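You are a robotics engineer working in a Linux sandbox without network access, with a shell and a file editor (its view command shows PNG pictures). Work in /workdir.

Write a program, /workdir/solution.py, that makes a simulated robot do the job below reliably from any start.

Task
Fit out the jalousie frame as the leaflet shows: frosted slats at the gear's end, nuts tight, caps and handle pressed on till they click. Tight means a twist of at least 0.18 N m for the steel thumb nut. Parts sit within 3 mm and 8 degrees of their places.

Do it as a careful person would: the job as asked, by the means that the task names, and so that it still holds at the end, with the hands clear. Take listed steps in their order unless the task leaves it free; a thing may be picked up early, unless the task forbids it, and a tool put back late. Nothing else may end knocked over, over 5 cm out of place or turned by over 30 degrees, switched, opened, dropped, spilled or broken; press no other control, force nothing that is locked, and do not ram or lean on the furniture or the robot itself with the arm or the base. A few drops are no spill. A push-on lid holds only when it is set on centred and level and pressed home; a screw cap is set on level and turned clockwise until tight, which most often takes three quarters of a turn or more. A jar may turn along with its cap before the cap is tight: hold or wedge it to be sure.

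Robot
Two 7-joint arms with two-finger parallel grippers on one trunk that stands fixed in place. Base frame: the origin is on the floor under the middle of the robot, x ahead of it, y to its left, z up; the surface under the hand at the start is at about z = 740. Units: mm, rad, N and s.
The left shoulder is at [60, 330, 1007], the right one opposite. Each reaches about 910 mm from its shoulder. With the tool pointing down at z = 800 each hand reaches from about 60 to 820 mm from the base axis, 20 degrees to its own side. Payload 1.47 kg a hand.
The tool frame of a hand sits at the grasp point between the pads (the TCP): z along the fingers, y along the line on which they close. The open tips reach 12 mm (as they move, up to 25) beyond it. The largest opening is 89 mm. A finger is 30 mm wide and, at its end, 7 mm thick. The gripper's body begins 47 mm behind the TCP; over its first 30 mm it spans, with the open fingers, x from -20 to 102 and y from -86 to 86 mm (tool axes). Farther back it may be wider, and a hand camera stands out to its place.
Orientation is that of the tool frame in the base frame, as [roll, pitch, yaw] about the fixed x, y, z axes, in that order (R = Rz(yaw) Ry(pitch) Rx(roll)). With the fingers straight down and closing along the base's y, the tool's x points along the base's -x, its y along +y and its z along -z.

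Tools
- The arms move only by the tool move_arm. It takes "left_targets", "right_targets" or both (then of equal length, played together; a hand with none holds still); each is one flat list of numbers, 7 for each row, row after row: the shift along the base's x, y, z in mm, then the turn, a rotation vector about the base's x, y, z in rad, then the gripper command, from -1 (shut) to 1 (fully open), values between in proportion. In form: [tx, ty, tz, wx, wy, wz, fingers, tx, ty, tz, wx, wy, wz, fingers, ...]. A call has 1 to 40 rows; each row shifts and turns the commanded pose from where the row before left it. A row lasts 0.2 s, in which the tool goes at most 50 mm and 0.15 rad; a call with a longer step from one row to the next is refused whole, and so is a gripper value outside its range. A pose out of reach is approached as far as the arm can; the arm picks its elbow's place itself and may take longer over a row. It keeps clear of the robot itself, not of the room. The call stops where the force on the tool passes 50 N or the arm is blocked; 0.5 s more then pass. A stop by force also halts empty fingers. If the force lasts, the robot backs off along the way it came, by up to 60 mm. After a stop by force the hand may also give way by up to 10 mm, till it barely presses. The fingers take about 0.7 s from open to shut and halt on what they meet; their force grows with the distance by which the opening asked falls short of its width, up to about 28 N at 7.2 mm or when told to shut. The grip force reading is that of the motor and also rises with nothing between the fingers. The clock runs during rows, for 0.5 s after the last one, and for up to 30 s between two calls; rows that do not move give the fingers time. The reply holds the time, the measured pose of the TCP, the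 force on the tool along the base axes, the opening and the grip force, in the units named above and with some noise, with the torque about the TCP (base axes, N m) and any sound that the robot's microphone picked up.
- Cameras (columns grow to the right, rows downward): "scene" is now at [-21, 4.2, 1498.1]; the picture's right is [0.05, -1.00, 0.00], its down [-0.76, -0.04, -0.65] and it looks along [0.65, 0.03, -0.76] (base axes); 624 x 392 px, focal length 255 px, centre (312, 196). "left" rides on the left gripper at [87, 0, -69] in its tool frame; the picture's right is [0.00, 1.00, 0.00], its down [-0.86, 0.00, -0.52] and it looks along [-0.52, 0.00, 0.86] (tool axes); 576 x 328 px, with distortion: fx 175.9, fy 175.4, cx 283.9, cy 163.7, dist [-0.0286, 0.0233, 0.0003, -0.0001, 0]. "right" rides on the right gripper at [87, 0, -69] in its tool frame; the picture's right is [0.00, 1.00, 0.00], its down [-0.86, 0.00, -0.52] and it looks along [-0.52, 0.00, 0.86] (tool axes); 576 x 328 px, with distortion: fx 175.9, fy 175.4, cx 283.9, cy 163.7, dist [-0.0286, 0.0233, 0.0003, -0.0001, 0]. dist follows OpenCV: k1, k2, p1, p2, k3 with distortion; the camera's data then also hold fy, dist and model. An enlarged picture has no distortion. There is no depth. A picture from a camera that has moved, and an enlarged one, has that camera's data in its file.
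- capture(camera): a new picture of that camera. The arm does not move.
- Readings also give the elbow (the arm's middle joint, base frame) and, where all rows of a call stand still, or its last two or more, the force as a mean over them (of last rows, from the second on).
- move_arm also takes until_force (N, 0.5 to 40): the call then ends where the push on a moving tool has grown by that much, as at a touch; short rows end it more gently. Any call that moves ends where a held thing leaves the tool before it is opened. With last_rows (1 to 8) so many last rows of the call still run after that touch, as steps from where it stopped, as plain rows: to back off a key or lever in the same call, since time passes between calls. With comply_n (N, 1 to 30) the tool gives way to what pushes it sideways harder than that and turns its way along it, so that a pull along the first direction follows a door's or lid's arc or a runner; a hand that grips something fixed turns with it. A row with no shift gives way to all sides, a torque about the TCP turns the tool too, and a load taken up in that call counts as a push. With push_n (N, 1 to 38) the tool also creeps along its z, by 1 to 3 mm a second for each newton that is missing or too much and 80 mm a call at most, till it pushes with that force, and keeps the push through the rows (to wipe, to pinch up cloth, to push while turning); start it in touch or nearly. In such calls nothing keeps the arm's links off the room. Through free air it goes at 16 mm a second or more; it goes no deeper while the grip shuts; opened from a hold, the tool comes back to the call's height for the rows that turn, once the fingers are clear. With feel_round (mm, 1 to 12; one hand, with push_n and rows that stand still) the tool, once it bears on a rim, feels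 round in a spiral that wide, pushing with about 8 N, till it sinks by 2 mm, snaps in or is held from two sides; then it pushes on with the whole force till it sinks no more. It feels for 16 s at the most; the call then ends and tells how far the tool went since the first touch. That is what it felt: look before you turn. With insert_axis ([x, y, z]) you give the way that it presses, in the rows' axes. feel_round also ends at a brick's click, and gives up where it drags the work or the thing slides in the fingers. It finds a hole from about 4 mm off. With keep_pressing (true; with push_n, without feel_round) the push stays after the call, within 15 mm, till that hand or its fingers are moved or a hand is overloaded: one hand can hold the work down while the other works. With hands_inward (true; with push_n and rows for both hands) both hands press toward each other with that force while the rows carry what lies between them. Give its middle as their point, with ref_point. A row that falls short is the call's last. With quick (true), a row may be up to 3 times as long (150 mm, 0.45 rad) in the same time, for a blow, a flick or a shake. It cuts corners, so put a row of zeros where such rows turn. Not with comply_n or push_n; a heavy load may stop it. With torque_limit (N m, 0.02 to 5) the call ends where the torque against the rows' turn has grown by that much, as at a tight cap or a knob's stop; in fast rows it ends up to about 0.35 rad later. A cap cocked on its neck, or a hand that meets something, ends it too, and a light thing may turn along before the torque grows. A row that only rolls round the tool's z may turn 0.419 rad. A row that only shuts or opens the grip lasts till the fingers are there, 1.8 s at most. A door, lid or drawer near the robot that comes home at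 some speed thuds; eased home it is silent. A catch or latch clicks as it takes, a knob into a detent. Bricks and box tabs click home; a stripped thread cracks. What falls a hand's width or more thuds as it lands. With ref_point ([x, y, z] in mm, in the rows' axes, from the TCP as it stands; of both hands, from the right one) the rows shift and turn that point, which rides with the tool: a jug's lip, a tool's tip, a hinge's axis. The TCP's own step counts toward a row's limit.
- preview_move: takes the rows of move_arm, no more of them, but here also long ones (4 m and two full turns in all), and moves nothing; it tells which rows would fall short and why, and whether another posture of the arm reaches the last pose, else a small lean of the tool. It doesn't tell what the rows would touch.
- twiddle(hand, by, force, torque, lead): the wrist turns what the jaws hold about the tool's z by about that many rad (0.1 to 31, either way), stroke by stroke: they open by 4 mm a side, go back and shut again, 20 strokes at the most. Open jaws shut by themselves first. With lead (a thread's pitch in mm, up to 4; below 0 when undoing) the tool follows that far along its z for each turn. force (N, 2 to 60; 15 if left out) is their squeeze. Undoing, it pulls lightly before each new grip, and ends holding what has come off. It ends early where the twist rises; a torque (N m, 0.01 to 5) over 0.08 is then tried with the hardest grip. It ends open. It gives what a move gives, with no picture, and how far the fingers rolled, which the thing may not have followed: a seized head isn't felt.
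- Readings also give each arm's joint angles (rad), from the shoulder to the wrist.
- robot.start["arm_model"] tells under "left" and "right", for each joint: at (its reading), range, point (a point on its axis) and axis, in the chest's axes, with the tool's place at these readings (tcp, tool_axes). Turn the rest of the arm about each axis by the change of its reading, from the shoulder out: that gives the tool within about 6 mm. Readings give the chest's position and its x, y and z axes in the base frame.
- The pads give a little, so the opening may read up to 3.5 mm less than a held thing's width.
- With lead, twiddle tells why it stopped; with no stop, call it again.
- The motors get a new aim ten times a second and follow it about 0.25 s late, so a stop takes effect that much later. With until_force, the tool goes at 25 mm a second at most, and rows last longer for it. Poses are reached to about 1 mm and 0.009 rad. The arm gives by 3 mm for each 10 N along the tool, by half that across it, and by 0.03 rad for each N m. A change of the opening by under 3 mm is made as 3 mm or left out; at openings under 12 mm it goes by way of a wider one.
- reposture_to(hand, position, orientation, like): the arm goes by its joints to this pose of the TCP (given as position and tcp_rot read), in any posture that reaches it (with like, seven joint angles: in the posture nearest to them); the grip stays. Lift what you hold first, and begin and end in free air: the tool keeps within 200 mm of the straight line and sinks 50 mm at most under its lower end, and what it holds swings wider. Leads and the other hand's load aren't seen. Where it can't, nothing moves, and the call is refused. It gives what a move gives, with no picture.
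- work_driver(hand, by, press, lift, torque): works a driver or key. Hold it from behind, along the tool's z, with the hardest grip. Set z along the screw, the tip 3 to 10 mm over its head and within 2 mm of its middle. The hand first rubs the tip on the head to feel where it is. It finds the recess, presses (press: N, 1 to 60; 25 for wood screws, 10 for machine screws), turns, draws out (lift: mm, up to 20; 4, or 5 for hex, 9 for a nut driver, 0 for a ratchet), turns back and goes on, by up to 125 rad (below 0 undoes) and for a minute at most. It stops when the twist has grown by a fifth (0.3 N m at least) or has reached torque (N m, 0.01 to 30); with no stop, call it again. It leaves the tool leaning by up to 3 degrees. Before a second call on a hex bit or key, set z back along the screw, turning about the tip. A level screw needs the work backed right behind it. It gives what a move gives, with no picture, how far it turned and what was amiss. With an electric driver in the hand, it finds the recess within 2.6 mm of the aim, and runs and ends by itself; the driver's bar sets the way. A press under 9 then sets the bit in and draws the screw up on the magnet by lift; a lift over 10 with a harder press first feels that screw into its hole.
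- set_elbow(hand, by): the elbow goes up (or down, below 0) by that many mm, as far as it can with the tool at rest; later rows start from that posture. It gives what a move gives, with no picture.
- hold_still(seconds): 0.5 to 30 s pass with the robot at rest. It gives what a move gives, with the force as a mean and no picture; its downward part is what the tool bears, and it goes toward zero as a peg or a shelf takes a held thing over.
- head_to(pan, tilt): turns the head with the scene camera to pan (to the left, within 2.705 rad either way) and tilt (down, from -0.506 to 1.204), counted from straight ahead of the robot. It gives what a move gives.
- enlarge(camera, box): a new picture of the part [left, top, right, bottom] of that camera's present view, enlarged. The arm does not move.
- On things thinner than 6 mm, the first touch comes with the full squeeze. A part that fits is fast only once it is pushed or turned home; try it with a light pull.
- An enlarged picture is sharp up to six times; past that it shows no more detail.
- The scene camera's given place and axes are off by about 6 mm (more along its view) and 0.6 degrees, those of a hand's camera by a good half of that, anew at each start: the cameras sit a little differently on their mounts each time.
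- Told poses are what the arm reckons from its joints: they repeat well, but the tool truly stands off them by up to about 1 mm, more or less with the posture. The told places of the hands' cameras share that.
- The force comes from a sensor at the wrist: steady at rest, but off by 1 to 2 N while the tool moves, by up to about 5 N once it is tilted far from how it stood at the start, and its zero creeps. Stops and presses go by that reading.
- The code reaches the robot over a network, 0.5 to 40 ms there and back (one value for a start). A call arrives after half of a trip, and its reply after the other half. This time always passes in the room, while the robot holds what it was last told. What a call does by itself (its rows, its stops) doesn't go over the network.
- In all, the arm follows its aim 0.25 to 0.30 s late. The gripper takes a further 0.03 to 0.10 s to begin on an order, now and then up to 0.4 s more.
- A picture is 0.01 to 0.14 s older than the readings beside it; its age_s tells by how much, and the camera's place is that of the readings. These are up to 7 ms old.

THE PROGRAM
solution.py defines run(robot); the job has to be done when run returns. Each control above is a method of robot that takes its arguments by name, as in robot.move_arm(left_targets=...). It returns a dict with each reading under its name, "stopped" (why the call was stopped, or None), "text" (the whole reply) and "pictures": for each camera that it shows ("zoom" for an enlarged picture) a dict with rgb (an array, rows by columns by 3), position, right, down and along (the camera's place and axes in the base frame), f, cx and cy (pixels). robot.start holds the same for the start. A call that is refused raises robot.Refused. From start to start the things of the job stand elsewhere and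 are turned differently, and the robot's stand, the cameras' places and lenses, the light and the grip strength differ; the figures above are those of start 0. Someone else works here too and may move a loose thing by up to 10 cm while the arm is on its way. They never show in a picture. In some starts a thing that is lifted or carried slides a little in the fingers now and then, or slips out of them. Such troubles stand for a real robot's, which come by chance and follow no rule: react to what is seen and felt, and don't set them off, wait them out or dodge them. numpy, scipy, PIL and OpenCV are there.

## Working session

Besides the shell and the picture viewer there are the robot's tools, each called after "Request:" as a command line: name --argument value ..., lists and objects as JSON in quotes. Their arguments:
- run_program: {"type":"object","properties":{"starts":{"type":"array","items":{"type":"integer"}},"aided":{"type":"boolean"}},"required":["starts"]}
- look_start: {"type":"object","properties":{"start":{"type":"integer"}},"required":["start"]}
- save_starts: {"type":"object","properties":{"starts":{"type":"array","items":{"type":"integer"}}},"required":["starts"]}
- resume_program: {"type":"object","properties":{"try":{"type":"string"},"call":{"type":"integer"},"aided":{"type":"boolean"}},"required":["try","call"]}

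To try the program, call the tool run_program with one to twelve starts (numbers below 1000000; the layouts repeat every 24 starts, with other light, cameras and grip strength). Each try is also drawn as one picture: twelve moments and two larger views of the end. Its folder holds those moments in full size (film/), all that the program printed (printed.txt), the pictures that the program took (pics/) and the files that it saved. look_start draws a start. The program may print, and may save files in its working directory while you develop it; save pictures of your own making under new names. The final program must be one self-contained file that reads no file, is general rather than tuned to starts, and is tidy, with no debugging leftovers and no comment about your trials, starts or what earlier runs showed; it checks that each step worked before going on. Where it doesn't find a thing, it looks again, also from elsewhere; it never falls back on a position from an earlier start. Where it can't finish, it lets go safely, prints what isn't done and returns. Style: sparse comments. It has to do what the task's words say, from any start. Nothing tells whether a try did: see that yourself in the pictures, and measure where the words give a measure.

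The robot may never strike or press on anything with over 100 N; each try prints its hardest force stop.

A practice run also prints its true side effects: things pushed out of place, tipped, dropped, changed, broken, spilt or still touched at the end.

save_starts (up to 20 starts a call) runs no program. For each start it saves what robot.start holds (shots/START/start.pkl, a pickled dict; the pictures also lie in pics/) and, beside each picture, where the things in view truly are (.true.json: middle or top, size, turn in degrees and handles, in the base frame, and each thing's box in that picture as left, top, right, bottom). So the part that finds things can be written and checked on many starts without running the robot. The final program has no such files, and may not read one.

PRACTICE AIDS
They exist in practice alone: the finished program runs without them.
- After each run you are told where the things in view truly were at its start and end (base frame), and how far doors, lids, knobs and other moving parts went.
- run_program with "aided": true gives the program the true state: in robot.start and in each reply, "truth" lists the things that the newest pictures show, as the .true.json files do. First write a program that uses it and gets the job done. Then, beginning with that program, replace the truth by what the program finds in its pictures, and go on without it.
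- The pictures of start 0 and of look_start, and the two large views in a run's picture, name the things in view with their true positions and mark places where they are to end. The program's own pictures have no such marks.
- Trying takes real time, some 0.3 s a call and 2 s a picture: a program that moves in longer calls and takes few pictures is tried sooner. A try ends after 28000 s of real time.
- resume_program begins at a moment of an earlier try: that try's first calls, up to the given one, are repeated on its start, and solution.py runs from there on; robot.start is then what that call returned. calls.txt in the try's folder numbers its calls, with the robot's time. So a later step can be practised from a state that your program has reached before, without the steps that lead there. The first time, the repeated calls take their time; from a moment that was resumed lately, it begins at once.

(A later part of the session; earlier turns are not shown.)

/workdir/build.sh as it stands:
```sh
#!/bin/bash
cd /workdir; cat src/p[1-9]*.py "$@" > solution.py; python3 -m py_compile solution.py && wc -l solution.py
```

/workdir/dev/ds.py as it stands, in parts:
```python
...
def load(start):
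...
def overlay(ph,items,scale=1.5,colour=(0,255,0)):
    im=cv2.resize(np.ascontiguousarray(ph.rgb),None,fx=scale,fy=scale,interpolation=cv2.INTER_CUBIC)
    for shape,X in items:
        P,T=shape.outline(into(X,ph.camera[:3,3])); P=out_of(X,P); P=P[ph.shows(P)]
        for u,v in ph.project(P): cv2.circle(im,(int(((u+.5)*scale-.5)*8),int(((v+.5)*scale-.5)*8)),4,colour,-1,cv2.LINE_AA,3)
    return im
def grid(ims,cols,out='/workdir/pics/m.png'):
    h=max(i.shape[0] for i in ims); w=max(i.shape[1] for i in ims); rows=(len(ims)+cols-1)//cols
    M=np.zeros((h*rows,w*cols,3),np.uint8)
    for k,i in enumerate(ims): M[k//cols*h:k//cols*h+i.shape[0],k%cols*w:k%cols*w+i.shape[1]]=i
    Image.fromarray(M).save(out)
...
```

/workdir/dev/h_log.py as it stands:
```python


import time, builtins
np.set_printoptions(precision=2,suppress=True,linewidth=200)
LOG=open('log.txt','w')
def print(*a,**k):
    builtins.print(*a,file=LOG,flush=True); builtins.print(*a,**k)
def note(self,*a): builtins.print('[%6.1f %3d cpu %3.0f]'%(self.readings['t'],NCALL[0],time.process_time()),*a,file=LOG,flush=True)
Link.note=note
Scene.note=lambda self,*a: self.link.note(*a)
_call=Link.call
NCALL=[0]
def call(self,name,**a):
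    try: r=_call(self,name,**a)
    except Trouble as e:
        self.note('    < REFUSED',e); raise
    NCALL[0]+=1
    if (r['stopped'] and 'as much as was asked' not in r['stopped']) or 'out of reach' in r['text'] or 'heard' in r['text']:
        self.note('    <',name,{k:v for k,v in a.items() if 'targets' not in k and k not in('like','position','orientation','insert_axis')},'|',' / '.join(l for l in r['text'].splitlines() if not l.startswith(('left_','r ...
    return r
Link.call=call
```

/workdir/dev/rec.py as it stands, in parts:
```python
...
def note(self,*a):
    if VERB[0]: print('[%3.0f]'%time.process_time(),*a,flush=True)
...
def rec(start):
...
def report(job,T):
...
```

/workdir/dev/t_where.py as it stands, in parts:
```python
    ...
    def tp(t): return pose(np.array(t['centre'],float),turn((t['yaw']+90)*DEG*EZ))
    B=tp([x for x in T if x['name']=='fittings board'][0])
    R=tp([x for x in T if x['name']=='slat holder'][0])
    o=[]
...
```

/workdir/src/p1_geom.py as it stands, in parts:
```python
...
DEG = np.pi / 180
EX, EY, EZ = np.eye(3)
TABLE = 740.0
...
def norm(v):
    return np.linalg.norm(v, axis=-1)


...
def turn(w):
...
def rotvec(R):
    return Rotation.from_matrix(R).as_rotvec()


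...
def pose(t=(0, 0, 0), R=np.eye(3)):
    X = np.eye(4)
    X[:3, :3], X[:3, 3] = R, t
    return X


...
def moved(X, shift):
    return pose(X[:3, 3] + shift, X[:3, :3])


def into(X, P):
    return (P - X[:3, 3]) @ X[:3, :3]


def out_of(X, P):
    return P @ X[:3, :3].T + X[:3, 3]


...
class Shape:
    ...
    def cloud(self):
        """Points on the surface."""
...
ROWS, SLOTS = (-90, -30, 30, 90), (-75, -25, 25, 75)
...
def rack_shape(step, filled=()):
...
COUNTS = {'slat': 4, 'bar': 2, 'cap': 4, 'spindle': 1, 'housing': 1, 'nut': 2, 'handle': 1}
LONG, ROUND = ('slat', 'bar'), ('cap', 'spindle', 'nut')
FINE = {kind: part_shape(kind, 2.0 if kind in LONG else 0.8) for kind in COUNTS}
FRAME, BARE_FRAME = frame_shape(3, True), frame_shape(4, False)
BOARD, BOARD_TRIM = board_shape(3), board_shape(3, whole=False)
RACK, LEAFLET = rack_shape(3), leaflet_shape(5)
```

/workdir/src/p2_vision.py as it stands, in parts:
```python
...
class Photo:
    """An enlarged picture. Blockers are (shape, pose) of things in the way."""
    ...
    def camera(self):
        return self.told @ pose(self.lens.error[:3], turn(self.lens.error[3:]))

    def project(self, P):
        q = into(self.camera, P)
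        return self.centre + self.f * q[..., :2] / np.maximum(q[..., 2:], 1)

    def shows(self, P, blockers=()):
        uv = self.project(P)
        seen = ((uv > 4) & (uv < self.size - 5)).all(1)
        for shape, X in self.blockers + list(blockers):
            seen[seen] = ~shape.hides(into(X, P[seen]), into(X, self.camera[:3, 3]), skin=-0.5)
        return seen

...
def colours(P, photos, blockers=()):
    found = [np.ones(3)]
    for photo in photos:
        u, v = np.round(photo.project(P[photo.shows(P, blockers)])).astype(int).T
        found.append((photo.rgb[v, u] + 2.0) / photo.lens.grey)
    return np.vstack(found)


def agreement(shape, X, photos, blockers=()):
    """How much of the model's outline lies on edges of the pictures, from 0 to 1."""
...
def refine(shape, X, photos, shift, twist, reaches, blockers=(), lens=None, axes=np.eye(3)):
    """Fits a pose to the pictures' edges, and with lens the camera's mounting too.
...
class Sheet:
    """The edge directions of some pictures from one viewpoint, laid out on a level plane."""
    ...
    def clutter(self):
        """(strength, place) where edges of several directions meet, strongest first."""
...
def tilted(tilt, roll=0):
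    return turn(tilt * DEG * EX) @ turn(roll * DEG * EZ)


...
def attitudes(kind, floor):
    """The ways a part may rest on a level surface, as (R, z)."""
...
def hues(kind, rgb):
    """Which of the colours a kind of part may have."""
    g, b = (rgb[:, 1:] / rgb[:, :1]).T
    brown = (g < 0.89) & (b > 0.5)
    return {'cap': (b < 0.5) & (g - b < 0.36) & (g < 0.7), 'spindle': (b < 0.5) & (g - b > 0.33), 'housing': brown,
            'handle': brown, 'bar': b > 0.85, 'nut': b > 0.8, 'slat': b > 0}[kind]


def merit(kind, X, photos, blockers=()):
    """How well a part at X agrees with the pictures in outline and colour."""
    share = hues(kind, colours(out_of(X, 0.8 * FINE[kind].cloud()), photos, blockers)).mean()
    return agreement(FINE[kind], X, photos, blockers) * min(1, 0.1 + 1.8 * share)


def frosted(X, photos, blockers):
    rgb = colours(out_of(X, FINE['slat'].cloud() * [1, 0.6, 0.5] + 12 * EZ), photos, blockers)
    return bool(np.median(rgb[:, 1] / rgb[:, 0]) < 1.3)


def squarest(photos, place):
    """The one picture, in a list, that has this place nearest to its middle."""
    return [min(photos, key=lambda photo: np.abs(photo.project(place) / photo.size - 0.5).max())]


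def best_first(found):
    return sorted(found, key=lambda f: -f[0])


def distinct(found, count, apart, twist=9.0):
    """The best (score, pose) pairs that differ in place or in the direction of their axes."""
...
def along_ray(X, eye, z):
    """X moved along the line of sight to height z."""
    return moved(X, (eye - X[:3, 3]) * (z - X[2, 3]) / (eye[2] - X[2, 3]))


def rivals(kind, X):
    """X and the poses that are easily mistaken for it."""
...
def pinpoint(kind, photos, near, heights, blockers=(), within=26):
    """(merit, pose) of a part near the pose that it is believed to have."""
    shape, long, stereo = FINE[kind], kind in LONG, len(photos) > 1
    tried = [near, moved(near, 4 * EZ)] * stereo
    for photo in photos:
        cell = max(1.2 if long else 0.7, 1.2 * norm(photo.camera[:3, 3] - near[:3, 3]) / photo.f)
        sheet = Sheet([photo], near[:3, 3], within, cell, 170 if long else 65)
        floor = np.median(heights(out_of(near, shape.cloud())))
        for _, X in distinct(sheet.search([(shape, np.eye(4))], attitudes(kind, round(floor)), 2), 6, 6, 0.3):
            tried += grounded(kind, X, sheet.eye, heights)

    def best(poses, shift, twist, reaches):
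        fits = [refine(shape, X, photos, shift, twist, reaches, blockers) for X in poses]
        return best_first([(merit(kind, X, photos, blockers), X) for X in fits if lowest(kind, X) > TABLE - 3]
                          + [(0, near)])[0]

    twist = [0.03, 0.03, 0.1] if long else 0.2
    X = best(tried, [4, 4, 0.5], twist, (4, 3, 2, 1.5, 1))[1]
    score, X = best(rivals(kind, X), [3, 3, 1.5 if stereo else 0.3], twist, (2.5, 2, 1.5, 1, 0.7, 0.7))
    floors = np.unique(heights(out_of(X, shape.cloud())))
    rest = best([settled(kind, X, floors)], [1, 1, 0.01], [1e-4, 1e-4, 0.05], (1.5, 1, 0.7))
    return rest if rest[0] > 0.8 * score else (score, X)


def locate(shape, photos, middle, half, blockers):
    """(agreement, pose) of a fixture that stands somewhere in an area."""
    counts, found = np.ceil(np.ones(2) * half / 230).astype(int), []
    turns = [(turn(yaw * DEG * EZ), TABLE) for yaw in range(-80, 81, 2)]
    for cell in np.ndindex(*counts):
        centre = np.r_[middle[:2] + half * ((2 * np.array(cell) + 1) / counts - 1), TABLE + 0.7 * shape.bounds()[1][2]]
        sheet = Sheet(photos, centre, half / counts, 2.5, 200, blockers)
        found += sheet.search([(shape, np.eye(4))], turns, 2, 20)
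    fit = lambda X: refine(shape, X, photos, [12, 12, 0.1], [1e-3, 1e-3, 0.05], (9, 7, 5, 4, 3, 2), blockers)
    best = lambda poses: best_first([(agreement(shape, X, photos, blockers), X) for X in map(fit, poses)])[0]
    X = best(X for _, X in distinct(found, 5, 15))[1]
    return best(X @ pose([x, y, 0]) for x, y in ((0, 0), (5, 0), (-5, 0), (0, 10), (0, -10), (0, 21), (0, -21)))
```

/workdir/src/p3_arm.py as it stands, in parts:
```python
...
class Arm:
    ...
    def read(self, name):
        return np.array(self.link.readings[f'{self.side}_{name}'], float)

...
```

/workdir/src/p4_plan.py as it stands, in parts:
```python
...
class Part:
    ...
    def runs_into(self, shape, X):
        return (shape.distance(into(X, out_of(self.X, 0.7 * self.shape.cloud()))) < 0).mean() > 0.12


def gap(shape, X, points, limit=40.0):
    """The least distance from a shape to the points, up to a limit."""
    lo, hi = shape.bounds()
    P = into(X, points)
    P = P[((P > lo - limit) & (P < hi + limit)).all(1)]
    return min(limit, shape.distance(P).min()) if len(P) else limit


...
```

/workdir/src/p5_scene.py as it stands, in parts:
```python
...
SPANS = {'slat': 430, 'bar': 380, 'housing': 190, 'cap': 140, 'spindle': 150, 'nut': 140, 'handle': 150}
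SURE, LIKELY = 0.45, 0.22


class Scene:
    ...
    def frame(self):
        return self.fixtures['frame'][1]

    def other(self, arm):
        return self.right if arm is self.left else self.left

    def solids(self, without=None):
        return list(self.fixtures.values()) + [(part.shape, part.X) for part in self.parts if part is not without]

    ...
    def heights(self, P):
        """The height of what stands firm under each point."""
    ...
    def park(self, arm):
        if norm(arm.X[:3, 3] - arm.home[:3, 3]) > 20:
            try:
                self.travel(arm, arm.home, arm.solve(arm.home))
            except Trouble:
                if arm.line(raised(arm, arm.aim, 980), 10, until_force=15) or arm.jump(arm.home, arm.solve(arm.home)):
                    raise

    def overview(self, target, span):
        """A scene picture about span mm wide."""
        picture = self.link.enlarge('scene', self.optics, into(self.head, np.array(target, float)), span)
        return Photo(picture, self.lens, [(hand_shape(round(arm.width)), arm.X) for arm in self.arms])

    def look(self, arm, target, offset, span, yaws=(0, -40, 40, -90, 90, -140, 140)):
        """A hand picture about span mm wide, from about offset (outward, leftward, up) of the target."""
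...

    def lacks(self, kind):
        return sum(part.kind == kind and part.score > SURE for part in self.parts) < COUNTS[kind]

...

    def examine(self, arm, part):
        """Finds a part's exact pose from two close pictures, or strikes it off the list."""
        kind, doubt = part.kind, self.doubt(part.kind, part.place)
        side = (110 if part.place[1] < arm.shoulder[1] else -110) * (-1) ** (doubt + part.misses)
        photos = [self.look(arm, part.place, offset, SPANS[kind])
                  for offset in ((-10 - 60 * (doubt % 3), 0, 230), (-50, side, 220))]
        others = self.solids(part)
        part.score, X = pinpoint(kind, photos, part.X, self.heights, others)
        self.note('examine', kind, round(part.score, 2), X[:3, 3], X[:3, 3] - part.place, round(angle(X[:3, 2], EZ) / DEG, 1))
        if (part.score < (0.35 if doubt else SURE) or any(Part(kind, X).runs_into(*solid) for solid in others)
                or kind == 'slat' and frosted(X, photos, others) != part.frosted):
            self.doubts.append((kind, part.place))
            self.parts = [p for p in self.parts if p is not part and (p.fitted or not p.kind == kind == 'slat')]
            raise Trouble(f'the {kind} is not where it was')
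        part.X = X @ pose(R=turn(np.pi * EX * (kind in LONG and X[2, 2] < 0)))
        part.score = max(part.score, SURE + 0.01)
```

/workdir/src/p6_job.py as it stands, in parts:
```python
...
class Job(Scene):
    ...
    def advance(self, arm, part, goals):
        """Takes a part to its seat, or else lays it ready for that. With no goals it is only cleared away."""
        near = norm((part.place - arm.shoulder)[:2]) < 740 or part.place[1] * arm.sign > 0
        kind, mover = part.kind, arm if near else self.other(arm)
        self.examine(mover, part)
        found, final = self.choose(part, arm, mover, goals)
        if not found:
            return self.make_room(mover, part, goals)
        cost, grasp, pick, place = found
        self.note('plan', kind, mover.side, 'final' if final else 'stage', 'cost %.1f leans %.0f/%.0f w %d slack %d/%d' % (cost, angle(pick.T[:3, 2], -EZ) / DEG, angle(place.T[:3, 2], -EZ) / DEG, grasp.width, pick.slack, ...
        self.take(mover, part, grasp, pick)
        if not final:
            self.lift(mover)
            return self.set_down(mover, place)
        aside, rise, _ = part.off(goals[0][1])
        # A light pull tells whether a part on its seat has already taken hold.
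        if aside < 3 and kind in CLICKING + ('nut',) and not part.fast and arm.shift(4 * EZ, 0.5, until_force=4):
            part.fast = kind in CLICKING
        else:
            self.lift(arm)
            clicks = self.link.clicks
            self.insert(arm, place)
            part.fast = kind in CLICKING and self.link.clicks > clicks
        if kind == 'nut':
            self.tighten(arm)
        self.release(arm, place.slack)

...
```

```bash
cd /workdir; python3 - <<'E'
import re
p='src/p5_scene.py'; s=open(p).read()
a=s.index("    def lacks(self, kind):"); b=s.index("    def examine(self, arm, part):")
new='''    def lacks(self, kind, score=SURE):
        return sum(part.kind == kind and part.score > score for part in self.parts) < COUNTS[kind]

    def doubt(self, kind, place):
        """How often such a part was looked for here in vain."""
        return sum(k == kind and norm((P - place)[:2]) < 20 for k, P in self.doubts)

    def identify(self, kind, photos, near, within):
        """Lists a part of this kind near a pose, if it explains the picture better than what is listed."""
        photos = squarest(photos, near[:3, 3])
        blockers = list(self.fixtures.values()) + [(p.shape, p.X) for p in self.parts if p.fitted or p.kind in LONG]
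        score, X = pinpoint(kind, photos, near, self.heights, blockers, within)
        part = Part(kind, X, score * 0.5 ** self.doubt(kind, X[:3, 3]), kind == 'slat' and frosted(X, photos, blockers))
        if kind != 'slat':
            part.score *= min(1, photos[0].shows(part.points, blockers).mean() / 0.6)
        twins = [p for p in self.parts if part.runs_into(p.shape, p.X) or p.runs_into(part.shape, X)]
        beaten = any(p.fitted or p.score >= part.score for p in twins)
        self.note('  identify', kind, round(score, 2), round(part.score, 2), X[:3, 3], round(part.tilt / DEG), part.frosted, beaten)
        if part.score > LIKELY and not beaten and not any(part.runs_into(*f) for f in self.fixtures.values()):
            self.parts = [p for p in self.parts if p not in twins] + [part]
            spare = sorted((p for p in self.parts if p.kind == kind), key=lambda p: -p.score)[COUNTS[kind]:]
            self.parts = [p for p in self.parts if p not in spare]

    def find_fixtures(self, photos, middle, half):
        """Finds the board and the rack, unless they are still where they were."""
        blockers = [self.fixtures['frame'], self.fixtures['leaflet']]
        filled = SLOTS * (not any(part.kind == 'slat' and part.fitted for part in self.parts))
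        for name, shape, model in (('board', BOARD, BOARD), ('rack', RACK, rack_shape(3, filled))):
            if name not in self.fixtures or agreement(model, self.fixtures[name][1], photos, blockers) < SURE:
                score, X = locate(model, photos, middle, half, blockers)
                self.note('fixture', name, round(score, 2), X[:3, 3], rotvec(X[:3, :3])[2] / DEG)
                if score > SURE:
                    self.fixtures[name] = shape, X

    def scan(self, photos, middle, half, on_frame=False):
        """Lists the missing parts that pictures from one viewpoint show in an area."""
        for kind, name, place in STORES:
            if name in self.fixtures and self.lacks(kind):
                near = self.fixtures[name][1] @ pose(place)
                if all(norm(part.place - near[:3, 3]) > 25 for part in self.parts):
                    self.identify(kind, photos, near, 0)
        known = lambda: [(BOARD_TRIM if shape is BOARD else shape, X) for shape, X in self.fixtures.values()
                         if shape is not FRAME or not on_frame] + [
                            (part.shape, part.X) for part in self.parts if part.score > CERTAIN or part.kind in LONG]
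        if self.lacks('bar'):
            sheet = Sheet(photos, middle + 10 * EZ, half, 1.6, 130, known())
            for _, X in distinct(sheet.search([(FINE['bar'], np.eye(4))], attitudes('bar', TABLE), 3), 10, 20):
                if self.lacks('bar'):
                    self.identify('bar', photos, self.landed(X, sheet.eye), 25)
        sheet = Sheet(photos, middle, half, 1.5, 0, known())
        for _, place in sheet.clutter()[:80]:
            near = self.landed(pose(place), sheet.eye)
            ray = np.array([along_ray(near, sheet.eye, near[2, 3] + z)[:3, 3] for z in range(-12, 48, 4)])
            if all(gap(part.shape, part.X, ray) > 12 for part in self.parts if part.score > CERTAIN):
                around = near[:3, 3] + np.mgrid[-20:21:2, -20:21:2, 0:1].reshape(3, -1).T
                rgb = colours(around, squarest(photos, near[:3, 3]), known())
                for kind in COUNTS:
                    if kind not in LONG and self.lacks(kind, CERTAIN) and hues(kind, rgb).mean() > 0.03:
                        self.identify(kind, photos, near, 45 if kind == 'housing' else 32)

    def landed(self, X, eye):
        """X moved along the line of sight to just above what lies below."""
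        ray = np.array([along_ray(X, eye, TABLE + z)[:3, 3] for z in range(84, 11, -2)])
        return pose(ray[np.argmax(ray[:, 2] < self.heights(ray) + 13)], X[:3, :3])

    def nearer(self, part, arm):
        """The arm, unless the part lies beyond it."""
        near = norm((part.place - arm.shoulder)[:2]) < 740 or part.place[1] * arm.sign > 0
        return arm if near else self.other(arm)

    def confirm(self):
        """Takes a close look at the doubtful parts. Tells whether all of them are real."""
        count = len(self.parts)
        for part in [p for p in self.parts if p.score < (LIKELY if p.kind == 'slat' else CERTAIN)]:
            with contextlib.suppress(Trouble):
                self.examine(self.nearer(part, self.right), part)
        return len(self.parts) == count

    def survey(self):
        """Brings the list of parts up to date with the scene camera."""
        for arm in self.arms:
            self.park(arm)
        tiles = [self.overview(out_of(self.frame, np.array([x, y, 0])), 520)
                 for x in (-290, -20, 240) for y in (-520, -190, 150, 480)]
        middle, half = out_of(self.frame, np.array([-20, -20, 0])), np.array([400, 675])
        self.find_fixtures(tiles, middle, half)
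        tiles += [self.overview(X[:3, 3], 520) for shape, X in self.fixtures.values() if shape in (BOARD, RACK)]

        def gone(part):
            tile, others = squarest(tiles, part.place), self.solids(part)
            return tile[0].shows(part.points, others).mean() > 0.4 and merit(part.kind, part.X, tile, others) < 0.25

        self.parts = [part for part in self.parts if part.fitted or not gone(part)]
        for _ in range(3):
            self.scan(tiles, middle, half)
            self.note('survey', *['\\n      %s %.2f %s t%.0f %s' % (p.kind, p.score, p.place, p.tilt / DEG, 'F' * p.frosted)
                                  for p in self.parts if not p.fitted])
            if self.confirm():
                break

    def search(self):
        """Surveys the table. For what is still missing, the hand cameras sweep it."""
        self.survey()
        spots = [out_of(self.frame, np.array([x, y, 0])) for x in (-280, -40, 200) for y in (-480, -160, 160, 480)]
        last = self.doubts[-1][1] if self.doubts else self.frame[:3, 3]
        for spot in sorted(spots, key=lambda spot: norm(spot - last)):
            if any(map(self.lacks, COUNTS)):
                with contextlib.suppress(Trouble):
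                    photo = self.look(self.left if spot[1] > 0 else self.right, spot, (-20, 0, 380), 620)
                    if len(self.fixtures) < 4:
                        self.find_fixtures([photo], spot, 230)
                    self.scan([photo], spot, 230, on_frame=True)
                    self.confirm()

'''
s=s[:a]+new+s[b:]
s=s.replace("SURE, LIKELY = 0.45, 0.22\n","""LIKELY, SURE, CERTAIN = 0.22, 0.45, 0.55
# Where a rack and a board hold the long parts.
STORES = [('slat', 'rack', (x, 0, 49.5)) for x in SLOTS] + [('bar', 'board', (0, y, 20.5)) for y in (26, 78)]
""")
s=s.replace("max(part.score, SURE + 0.01)","max(part.score, CERTAIN + 0.01)")
open(p,'w').write(s)

p='src/p2_vision.py'; s=open(p).read()
s=s.replace("""    tried = [near, moved(near, 4 * EZ)] * stereo
    for photo in photos:
""","""    tried = [near, moved(near, 4 * EZ)] if stereo else [] if within else rivals(kind, near)
    for photo in photos if within else ():
""")
s=s.replace("""    return best(X @ pose([x, y, 0]) for x, y in ((0, 0), (5, 0), (-5, 0), (0, 10), (0, -10), (0, 21), (0, -21)))""",
"""    for shifts in (np.outer([0, -50, 50], EX), np.outer([0, -10, 10, -21, 21], EY), np.outer([0, -5, 5], EX)):
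        score, X = best([X @ pose(shift) for shift in shifts])
    return score, X""")
open(p,'w').write(s)

p='src/p6_job.py'; s=open(p).read()
s=s.replace("""        near = norm((part.place - arm.shoulder)[:2]) < 740 or part.place[1] * arm.sign > 0
        kind, mover = part.kind, arm if near else self.other(arm)
""","""        kind, mover = part.kind, self.nearer(part, arm)
""")
open(p,'w').write(s)
E
cat >> dev/rec.py <<'E'
def stitch(job,tiles,target,span):
    t0=tiles[0]; q=into(t0.told,np.array(target,float)); W,H=t0.size
    f=min(W*q[2]/span,6*255); c=np.array([W,H])/2-f*q[:2]/q[2]
    u,v=np.meshgrid(np.arange(W)+.5,np.arange(H)+.5); x=(u-c[0])/f; y=(v-c[1])/f
    out=np.zeros((H,W,3),np.uint8); best=np.full((H,W),9.)
    for t in tiles:
        U=(t.centre[0]+t.f*x).astype(np.float32); V=(t.centre[1]+t.f*y).astype(np.float32)
        d=np.maximum(np.abs(U/t.size[0]-.5),np.abs(V/t.size[1]-.5)); m=d<best; best[m]=d[m]
        out[m]=cv2.remap(t.rgb,U,V,cv2.INTER_CUBIC,borderMode=cv2.BORDER_REPLICATE)[m]
    R=t0.told[:3,:3]
    return Photo(dict(rgb=out,f=f,cx=c[0],cy=c[1],right=R[:,0],down=R[:,1],along=R[:,2],position=t0.told[:3,3]),t0.lens,t0.blockers)
E
cat > dev/t_scan.py <<'E'
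from rec import *
for s in map(int,sys.argv[1:]):
    job,d=rec(s); t=time.time(); tiles=d['get']('tile')
    middle,half=out_of(job.frame,np.array([-20,-20,0])),np.array([400,675])
    job.find_fixtures(tiles,middle,half); t1=time.time()-t
    tiles+=[stitch(job,tiles,X[:3,3],520) for shape,X in job.fixtures.values() if shape in(BOARD,RACK)]
    job.scan(tiles,middle,half)
    e=lambda n,m:job.fixtures[n][1][:2,3]-[x for x in d['T'] if x['name']==m][0]['centre'][:2] if n in job.fixtures else None
    print(s,'%.0f/%.0fs'%(t1,time.time()-t),'rack',e('rack','slat holder'),'board',e('board','fittings board')); report(job,d['T'])
E
cd dev; export OMP_NUM_THREADS=1; (python3 t_scan.py 24 27 28 29 31 34 > /tmp/a.txt 2>&1 & python3 t_scan.py 36 37 39 40 41 43 > /tmp/b.txt 2>&1; wait); cat /tmp/a.txt /tmp/b.txt
```

```text
24 26/68s rack [-0.61 -0.54] board [-0.39 -1.3 ]
   slat 0.71*2 0.76*1 0.71*2 0.77*1 ;   bar 0.57*2 0.59*2 ;   cap 0.57*1(t180/0) 0.60*1(t180/0) 0.61*2 0.61*3 ;   spindle 0.54*2 ;   housing MISSING;   nut 0.55*1 0.56*2 ;   handle 0.45FALSE(797,-240) ;
27 25/56s rack [-1.15 -0.31] board [-0.39 -0.55]
   slat 0.73*1 0.78*1 0.71*1 0.78*1 ;   bar 0.65*1 0.57*1 ;   cap 0.64*1 0.61*2(t180/0) 0.59*2(t180/0) 0.59*1(t180/0) ;   spindle 0.47*1 ;   housing 0.59*1 ;   nut 0.42*2 0.50*3(t62/76) ;   handle 0.57*3(t86/93) ;
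28 26/105s rack [-0.25  1.12] board [0.66 2.07]
   slat 0.81*2 0.88*1 0.82*2 0.87*2 ;   bar 0.64*2 0.31FALSE(347,651) ;   cap 0.65*2 0.65*1 0.60*2 0.65*2 ;   spindle 0.37*13 ;   housing 0.62*3 ;   nut 0.53*3 0.50*2 ;   handle 0.46*2 ;
29 24/72s rack [-0.37  0.78] board [ 1.34 -0.66]
   slat 0.84*1 0.87*1 0.83*1 0.88*1 ;   bar 0.65*2 0.69*2 ;   cap 0.65*2 0.64*1(t180/0) 0.67*3 0.64*0(t180/0) ;   spindle 0.43*0 ;   housing 0.60*1 ;   nut 0.48*3 0.59*3 ;   handle 0.48*3 ;
31 25/105s rack [-1.96 -0.91] board [1.24 0.15]
   slat 0.71*3 0.77*3 0.68*3 0.73*2 ;   bar 0.58*1 0.30FALSE(423,744) ;   cap 0.64*2 0.64*1 0.64*3 0.60*1(t180/0) ;   spindle 0.26*19(t97/81) ;   housing 0.61*2 ;   nut 0.51FALSE(784,-208) 0.51*2 ;   handle 0.51*6(t98/112) ;
34 24/51s rack [-0.87 -0.38] board [1.31 0.33]
   slat 0.85*1 0.92*1 0.86*2 0.92*2 ;   bar 0.66*2 0.69*1 ;   cap 0.64*1(t180/0) 0.66*2 0.66*3 0.61*2 ;   spindle 0.61*2 ;   housing 0.61*1 ;   nut 0.60*2 0.42FALSE(705,-80) ;   handle 0.74*1 ;
36 25/74s rack [-1.97  0.38] board [0.55 0.31]
   slat 0.83*2 0.89*1 0.81*2 0.89*2 ;   bar 0.62*1 0.65*1 ;   cap 0.68*1 0.70*1 0.64*1 0.52*1 ;   spindle 0.62*1 ;   housing 0.57*5 ;   nut 0.63*1 0.48FALSE(621,-66) ;   handle 0.53*2 ;
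37 26/90s rack [-0.85  1.3 ] board [0.62 0.74]
   slat 0.85*1 0.87*1 0.83*1 0.83*1 ;   bar 0.64*1 0.62*1 ;   cap 0.62*1(t180/0) 0.66*2 0.64*2 0.66*2 ;   spindle 0.59*1 ;   housing 0.52*1 ;   nut 0.62*1 0.51*6(t51/76) ;   handle 0.53*1 ;
39 23/49s rack [-1.28 -1.95] board [ 0.03 -0.48]
   slat 0.65*3 0.73*3 0.68*3 0.72*3 ;   bar 0.61*1 0.57*1 ;   cap 0.65*0 0.62*1(t180/0) 0.66*0 0.63*1(t180/0) ;   spindle 0.55*1 ;   housing 0.65*2 ;   nut 0.61*1 0.59*6 ;   handle 0.50*2 ;
40 23/65s rack [-0.8   0.39] board [0.73 0.5 ]
   slat 0.88*1 0.90*1 0.87*1 0.90*1 ;   bar 0.66*1 0.66*1 ;   cap 0.65*3 0.61*1(t180/0) 0.64*2 0.59*3 ;   spindle 0.58*1 ;   housing 0.60*1 ;   nut 0.64*2 0.47*3 ;   handle 0.52*7(t106/112) ;
41 25/63s rack [0.78 1.28] board [-0.56  0.09]
   slat 0.83*2 COLOUR 0.85*2 0.81*1 COLOUR 0.84*2 ;   bar 0.58*1 0.65*1 ;   cap 0.67*1 0.65*0 0.55*1 0.63*1(t180/0) ;   spindle 0.51*1 ;   housing 0.60*2 ;   nut 0.50*1 0.52*3(t68/76) ;   handle 0.62*1 ;
43 24/51s rack [-0.1 -1.2] board [-0.03  0.71]
   slat 0.72*2 0.75*2 0.74*2 0.79*2 ;   bar 0.61*1 0.64*1 ;   cap 0.61*2(t180/0) 0.62*1 0.62*1 0.59*1 ;   spindle 0.61*1 ;   housing 0.63*1 ;   nut 0.57*1 0.55*1 ;   handle 0.49*5(t101/112) ;
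```

```bash
cd /workdir/dev; cat > t_col.py <<'E'
from rec import *
for s in map(int,sys.argv[1:]):
    job,d=rec(s); tiles=d['get']('tile'); T=d['T']
    def tp(t): return pose(np.array(t['centre'],float),turn((t['yaw']+90)*DEG*EZ))
    R=tp([x for x in T if x['name']=='slat holder'][0]); R[2,3]=TABLE; job.fixtures['rack']=RACK,R
    sl=sorted([t for t in T if 'slat' in t['name'] and 'holder' not in t['name']],key=lambda t:t['centre'][0])
    job.parts=[Part('slat',moved(tp(t),.5*EZ),1,'frost' in t['name']) for t in sl]
    ph=stitch(job,tiles,R[:3,3],520); o=[]
    for p in job.parts:
        def st(photos,X):
            rgb=colours(out_of(X, FINE['slat'].cloud() * [1, 0.6, 0.5] + 12 * EZ), photos, job.solids(p))
            return '%.2f/%.2f/%.0f'%(np.median(rgb[:,1]/rgb[:,0]),np.median(rgb[:,2]/rgb[:,0]),np.median(rgb[:,1]))
        tag=min([t for t in d['tags'] if t[0]=='slat'],key=lambda t:norm(np.array(t[1])-p.place))
        hp=d['get'](tag)
        o.append('%s %s h %s %s'%('F' if p.frosted else 'g',st([ph],p.X),st(hp[:1],p.X),st(hp[1:],p.X)))
    print(s,*o,sep=' | ')
E
OMP_NUM_THREADS=1 python3 t_col.py 24 27 28 29 31 34 36 37 39 40 41 43
```

```text
24 | g 1.72/1.29/1 h 1.52/1.27/1 1.17/0.80/1 | F 1.05/1.08/1 h 1.03/1.06/2 1.03/1.03/1 | g 1.58/1.13/1 h 1.54/1.28/1 1.11/0.76/1 | F 1.05/1.08/1 h 1.03/1.06/2 1.02/1.02/1
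27 | g 1.86/1.40/1 h 1.53/1.30/1 0.93/0.61/1 | F 1.04/1.09/2 h 1.06/1.09/2 1.02/1.05/1 | g 1.83/1.34/1 h 1.39/1.20/1 1.05/0.71/1 | F 1.05/1.09/2 h 1.01/1.03/1 1.02/1.04/1
28 | g 2.00/1.45/1 h 1.38/1.10/1 0.87/0.55/1 | F 1.02/1.04/1 h 1.00/0.98/1 1.00/0.96/1 | g 1.63/1.13/1 h 1.41/1.12/1 0.89/0.55/1 | F 1.02/1.04/2 h 1.00/0.98/1 1.00/0.96/1
29 | g 1.84/1.39/1 h 1.36/1.03/1 0.87/0.53/1 | F 1.06/1.10/1 h 1.06/1.06/1 1.01/0.98/1 | g 1.55/1.11/1 h 1.29/0.97/1 0.86/0.52/1 | F 1.05/1.10/1 h 1.02/1.00/1 1.01/0.98/1
31 | g 1.44/1.07/1 h 1.41/1.16/1 1.03/0.69/1 | F 1.02/1.02/1 h 0.99/0.98/1 0.99/0.98/1 | g 1.46/1.00/1 h 1.37/1.12/1 1.19/0.90/1 | F 1.01/1.02/1 h 1.01/0.99/1 0.98/0.96/1
34 | g 1.96/1.47/1 h 1.40/1.15/1 1.15/0.99/1 | F 1.05/1.09/1 h 1.01/1.02/1 1.03/1.02/1 | g 1.58/1.14/1 h 1.41/1.17/1 1.10/0.72/1 | F 1.05/1.09/1 h 1.02/1.02/1 1.03/1.02/1
36 | g 2.00/1.48/1 h 1.54/1.26/1 0.90/0.56/1 | F 1.04/1.08/1 h 1.00/1.00/1 1.01/0.99/1 | g 1.58/1.12/1 h 1.52/1.26/1 0.88/0.55/1 | F 1.04/1.08/1 h 1.00/1.00/1 1.01/1.00/1
37 | g 2.01/1.51/1 h 1.36/1.07/1 0.94/0.59/1 | F 1.07/1.12/1 h 1.00/0.96/1 1.01/0.98/1 | g 1.59/1.14/1 h 1.34/1.06/1 0.89/0.54/1 | F 1.06/1.11/1 h 1.00/0.96/1 1.01/0.98/1
39 | g 1.67/1.30/1 h 1.48/1.27/1 1.58/1.27/1 | F 1.05/1.13/1 h 1.01/1.04/1 1.01/1.04/1 | g 1.58/1.18/1 h 1.41/1.22/1 1.33/1.15/1 | F 1.05/1.13/1 h 1.01/1.04/1 1.01/1.03/1
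40 | g 1.87/1.38/1 h 1.40/1.19/1 1.19/0.87/0 | F 1.05/1.06/1 h 1.02/1.04/1 1.01/0.98/1 | g 1.51/1.07/1 h 1.15/0.94/1 1.01/0.65/1 | F 1.05/1.07/1 h 1.02/1.02/1 1.01/0.99/1
41 | g 1.02/0.72/1 h 1.45/1.14/1 0.80/0.47/1 | F 1.02/1.03/1 h 0.97/0.94/1 0.98/0.96/1 | g 1.14/0.75/1 h 1.44/1.14/1 0.81/0.50/1 | F 1.02/1.03/1 h 0.97/0.95/1 0.98/0.95/1
43 | g 1.79/1.36/1 h 1.46/1.25/1 0.82/0.50/1 | F 1.07/1.14/1 h 1.01/1.03/1 1.03/1.07/1 | g 1.58/1.15/1 h 1.44/1.23/1 0.82/0.50/1 | F 1.07/1.14/1 h 1.01/1.03/1 1.03/1.07/1
```

```bash
cd /workdir; python3 - <<'E'
p='src/p2_vision.py'; s=open(p).read()
s=s.replace("return bool(np.median(rgb[:, 1] / rgb[:, 0]) < 1.3)","return bool(np.median(rgb[:, 1] / rgb[:, 2]) < 1.1)")
s=s.replace("""    tried = [near, moved(near, 4 * EZ)] if stereo else [] if within else rivals(kind, near)
    for photo in photos if within else ():
""","""    tried = [near, moved(near, 4 * EZ)] if stereo else rivals(kind, near) if long else []
    for photo in photos if within else ():
""")
open(p,'w').write(s)
p='src/p5_scene.py'; s=open(p).read()
s=s.replace("self.identify(kind, photos, near, 0)","self.identify(kind, photos, near, 12 * (kind == 'bar'))")
open(p,'w').write(s)
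E
cd dev; export OMP_NUM_THREADS=1; (V=1 python3 t_scan.py 28 > /tmp/a.txt 2>&1 & V=1 python3 t_scan.py 31 24 > /tmp/b.txt 2>&1; wait); grep -E "bar|slat 0" /tmp/a.txt /tmp/b.txt | cut -c1-250; grep -E "housing|handle" /tmp/b.txt | tail -32 | cut -c1-120; python3 -c "
import json
for s in (0,4,7): print([(t['name'],t['centre'],t['tilt'],t['yaw']) for t in json.load(open(f'truth{s}.json'))['T'] if t['name'] in('gear housing','tee handle','worm spindle','steel thumb nut')])"
```

```text
/tmp/a.txt:[ 27]   identify slat 0.81 0.81 [585.55 328.34 789.55] 0 False False
/tmp/a.txt:[ 29]   identify slat 0.88 0.88 [634.99 336.62 789.55] 0 True False
/tmp/a.txt:[ 30]   identify slat 0.82 0.82 [684.24 345.45 789.55] 0 False False
/tmp/a.txt:[ 32]   identify slat 0.87 0.87 [733.78 353.78 789.55] 0 True False
/tmp/a.txt:[ 33]   identify bar 0.64 0.64 [ 685.8  -367.24  760.47] 0 False False
/tmp/a.txt:[ 35]   identify bar 0.65 0.65 [ 685.92 -319.68  760.47] 0 False False
/tmp/a.txt:   slat 0.81*2 0.88*1 0.82*2 0.87*2 ;   bar 0.64*2 0.65*2 ;   cap 0.65*2 0.65*1 0.60*2 0.65*2 ;   spindle MISSING;   housing 0.62*3 ;   nut 0.53*3 0.50*2 ;   handle 0.46*2 ;
/tmp/b.txt:[ 28]   identify slat 0.71 0.71 [683.6  451.11 789.15] 0 False False
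/tmp/b.txt:[ 29]   identify slat 0.77 0.77 [728.51 429.19 789.15] 0 True False
/tmp/b.txt:[ 31]   identify slat 0.68 0.68 [772.7  406.68 789.15] 0 False False
/tmp/b.txt:[ 32]   identify slat 0.73 0.73 [817.85 384.92 789.15] 0 True False
/tmp/b.txt:[ 34]   identify bar 0.58 0.58 [ 686.24 -268.9   760.6 ] 0 False False
/tmp/b.txt:[ 35]   identify bar 0.67 0.67 [ 686.2 -219.3  760.6] 0 False False
/tmp/b.txt:   slat 0.71*3 0.77*3 0.68*3 0.73*2 ;   bar 0.58*1 0.67*2 ;   cap 0.64*2 0.64*1 0.64*3 0.60*1(t180/0) ;   spindle 0.26*19(t97/81) ;   housing 0.61*2 ;   nut 0.51*2 0.43FALSE(517,-142) ;   handle 0.51*6(t98/112) ;
/tmp/b.txt:[103]   identify slat 0.71 0.71 [571.97 418.53 789.5 ] 0 False False
/tmp/b.txt:[104]   identify slat 0.76 0.76 [622.34 418.34 789.5 ] 0 True False
/tmp/b.txt:[106]   identify slat 0.71 0.71 [672.11 416.55 789.5 ] 0 False False
/tmp/b.txt:[107]   identify slat 0.77 0.77 [722.41 415.75 789.5 ] 0 True False
/tmp/b.txt:[108]   identify bar 0.57 0.57 [ 628.82 -240.54  760.67] 0 False False
/tmp/b.txt:[110]   identify bar 0.59 0.59 [ 624.88 -188.47  760.67] 0 False False
/tmp/b.txt:   slat 0.71*2 0.76*1 0.71*2 0.77*1 ;   bar 0.57*2 0.59*2 ;   cap 0.57*1(t180/0) 0.60*1(t180/0) 0.61*2 0.61*3 ;   spindle 0.54*2 ;   housing MISSING;   nut 0.55*1 0.56*2 ;   handle 0.45FALSE(797,-240) ;
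[124]   identify handle 0.44 0.44 [ 894.98 -314.    749.67] 118 False False
[124]   identify housing 0.15 0.15 [ 923.45 -320.27  753.55] 3 False True
[126]   identify handle 0.44 0.44 [ 890.45 -313.2   749.69] 104 False True
[126]   identify housing 0.4 0.4 [ 801.52 -241.51  753.48] 5 False False
[127]   identify handle 0.38 0.38 [ 811.99 -243.06  747.99] 86 False True
[128]   identify housing 0.16 0.16 [ 672.61 -370.92  762.37] 0 False False
[129]   identify handle 0.13 0.13 [ 701.3  -341.53  764.87] 0 False False
[130]   identify housing 0.17 0.17 [ 856.69 -285.94  753.5 ] 0 False True
[130]   identify handle 0.44 0.44 [ 893.54 -314.06  747.96] 100 False True
[131]   identify housing 0.11 0.11 [ 686.57 -102.41  753.5 ] 0 False False
[131]   identify handle 0.04 0.04 [626.36 -68.38 787.95] 96 False False
[132]   identify housing 0.13 0.13 [ 485.14 -187.86  762.4 ] 7 False False
[133]   identify handle 0.28 0.28 [ 470.93 -217.92  756.03] 7 False False
[133]   identify housing 0.15 0.15 [ 924.15 -309.26  753.5 ] 0 False True
[134]   identify handle 0.44 0.44 [ 889.26 -312.89  749.68] 110 False False
[134]   identify housing 0.34 0.34 [ 801.47 -241.59  753.5 ] 0 False True
[135]   identify handle 0.45 0.45 [ 797.37 -239.86  748.02] 89 False False
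[136]   identify housing 0.4 0.4 [ 801.52 -241.52  753.49] 5 False True
[136]   identify handle 0.38 0.38 [ 812.   -243.06  747.99] 86 False True
[137]   identify housing 0.09 0.09 [ 775.31 -250.64  753.5 ] 0 False True
[137]   identify handle 0.36 0.36 [ 775.49 -245.67  756.86] 92 False True
[138]   identify housing 0.08 0.08 [ 753.69 -206.85  762.37] 0 False False
[139]   identify handle 0.05 0.05 [ 727.73 -172.78  756.86] 92 False False
[139]   identify housing 0.17 0.17 [ 567.42 -159.94  773.36] 0 False False
[140]   identify handle 0.42 0.42 [ 587.39 -155.84  775.89] 8 False False
[141]   identify housing 0.16 0.16 [ 535.07 -383.11  762.39] 6 False False
[141]   identify handle 0.26 0.26 [ 479.   -333.94  755.99] 7 False False
[142]   identify housing 0.39 0.39 [ 801.32 -241.4   753.49] 5 False True
[143]   identify handle 0.38 0.38 [ 812.01 -243.07  747.98] 86 False True
[143]   identify housing 0.17 0.17 [ 856.69 -285.93  753.5 ] 0 False False
[144]   identify handle 0.44 0.44 [ 891.48 -313.33  749.7 ] 100 False False
   slat 0.71*2 0.76*1 0.71*2 0.77*1 ;   bar 0.57*2 0.59*2 ;   cap 0.57*1(t180/0) 0.60*1(t180/0) 0.61*2 0.61*3 ;   spindl
[('worm spindle', [726.0, -412.0, 768.0], 0, -57.0), ('gear housing', [794.0, -238.0, 758.0], 8, -139.0), ('steel thumb nut', [598.0, -293.0, 765.0], 0, -86.0), ('steel thumb nut', [695.0, -326.0, 760.0], 77, -20.0), ('tee handle', [894.0, -311.0, 750.0], 112, 169.0)]
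[('worm spindle', [613.0, -284.0, 751.0], 81, -2.0), ('gear housing', [913.0, -404.0, 753.0], 0, -7.0), ('steel thumb nut', [650.0, -420.0, 765.0], 0, -90.0), ('steel thumb nut', [641.0, -515.0, 751.0], 76, -1.0), ('tee handle', [677.0, -568.0, 750.0], 112, 175.0)]
[('worm spindle', [582.0, -185.0, 751.0], 81, -9.0), ('gear housing', [926.0, -246.0, 753.0], 0, 40.0), ('steel thumb nut', [650.0, -320.0, 765.0], 0, -90.0), ('steel thumb nut', [683.0, -503.0, 751.0], 76, 156.0), ('tee handle', [767.0, -457.0, 750.0], 112, -143.0)]
```

```bash
cd /workdir/dev; cat > t_show.py <<'E'
from rec import *
ims=[]
for s,n in((28,'worm spindle'),(31,'worm spindle'),(24,'gear housing')):
    job,d=rec(s); ph=d['get']('tile')
    c=np.array([x for x in d['T'] if x['name']==n][0]['centre'],float)
    p=squarest(ph,c)[0]; u,v=p.project(c).astype(int)
    ims.append(cv2.resize(p.rgb[max(v-70,0):v+70,max(u-80,0):u+80],None,fx=3,fy=3,interpolation=cv2.INTER_CUBIC))
grid(ims,3)
E
python3 t_show.py; grep spindle /tmp/a.txt | cut -c1-100
```

```text
[ 38]   identify spindle 0.18 0.18 [ 601.12 -284.12  749.95] 102 False False
[ 42]   identify spindle 0.14 0.14 [ 548.14 -522.38  750.85] 108 False True
[ 48]   identify spindle 0.1 0.1 [ 486.36 -428.03  751.98] 65 False True
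[ 50]   identify spindle 0.11 0.11 [ 601.01 -254.51  769.98] 102 False False
[ 64]   identify spindle 0.08 0.08 [ 601.58 -252.74  771.16] 81 False False
[ 70]   identify spindle 0.17 0.17 [ 616.02 -285.09  751.14] 81 False False
   slat 0.81*2 0.88*1 0.82*2 0.87*2 ;   bar 0.64*2 0.65*2 ;   cap 0.65*2 0.65*1 0.60*2 0.65*2 ;   sp
```

View /workdir/pics/m.png

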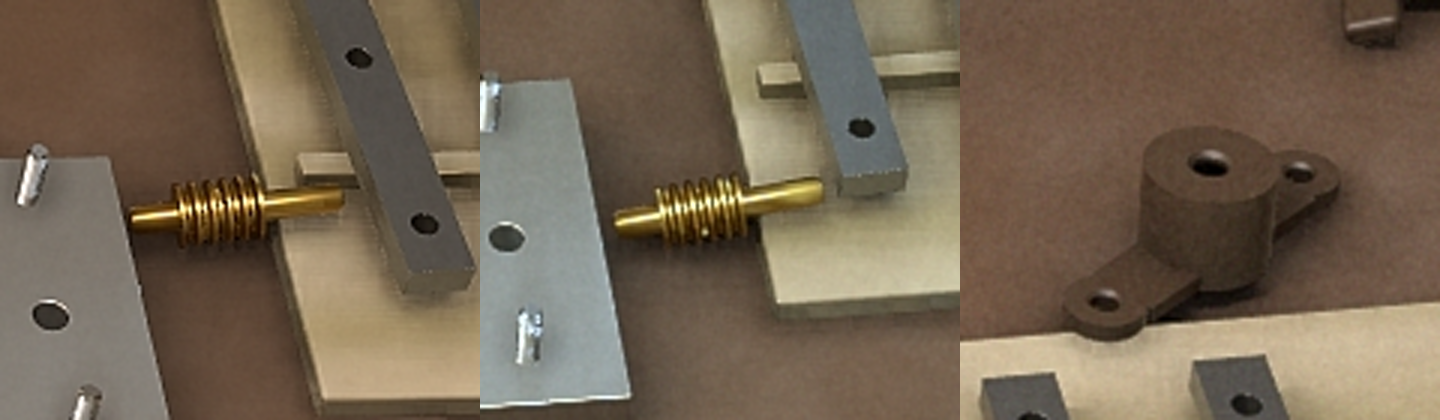

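```bash
cd /workdir/dev; cat > t_sp.py <<'E'
from rec import *
ims=[]
for s in (28,31):
    job,d=rec(s); ph=d['get']('tile')
    c=np.array([x for x in d['T'] if x['name']=='worm spindle'][0]['centre'],float)
    p=squarest(ph,c); r=[]
    for yaw in range(-20,21,5):
      for dx in(-3,0,3):
        X=refine(FINE['spindle'],pose(c+[dx,0,0],turn(yaw*DEG*EZ)@tilted(81)),p,[3,3,.3],.1,(3,2,1.5,1,.7))
        r.append((agreement(FINE['spindle'],X,p),X))
    sc,X=best_first(r)[0]
    rgb=colours(out_of(X,.8*FINE['spindle'].cloud()),p)
    print(s,sc,X[:3,3]-c,X[:3,2],hues('spindle',rgb).mean(),np.percentile(rgb[:,1]/rgb[:,0],[10,30,50,70,90]),np.percentile(rgb[:,2]/rgb[:,0],[10,30,50,70,90]))
    im=overlay(p[0],[(FINE['spindle'],X)],4); u,v=(p[0].project(c)*4).astype(int); ims.append(im[v-150:v+150,u-250:u+250])
grid(ims,2)
E
python3 t_sp.py
```

```text
28 0.31105601650442727 [0.52 0.28 0.  ] [ 0.09 -0.99  0.13] 0.7050938337801609 [0.54 0.7  0.78 0.82 0.92] [0.05 0.21 0.33 0.46 0.67]
31 0.3323648831621166 [1.05 0.71 0.01] [ 0.08 -0.99  0.14] 0.6916890080428955 [0.64 0.74 0.8  0.86 0.93] [0.06 0.27 0.38 0.48 0.7 ]
```

View /workdir/pics/m.png

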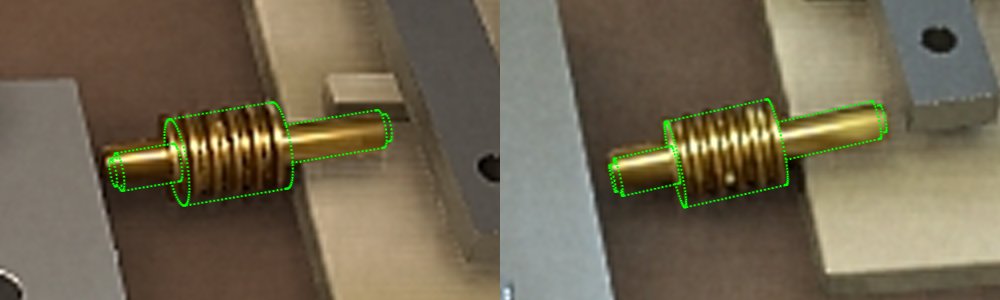

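```bash
cd /workdir; python3 - <<'E'
p='src/p2_vision.py'; s=open(p).read()
s=s.replace("    return agreement(FINE[kind], X, photos, blockers) * min(1, 0.1 + 1.8 * share)",
"    return agreement(FINE[kind], X, photos, blockers) * min(1.35 if kind == 'spindle' else 1, 0.1 + 1.8 * share)")
open(p,'w').write(s)
p='src/p5_scene.py'; s=open(p).read()
s=s.replace("LIKELY, SURE, CERTAIN = 0.22,","LIKELY, SURE, CERTAIN = 0.2,")
open(p,'w').write(s)
E
./build.sh dev/h_log.py
```

```text
1745 solution.py
```

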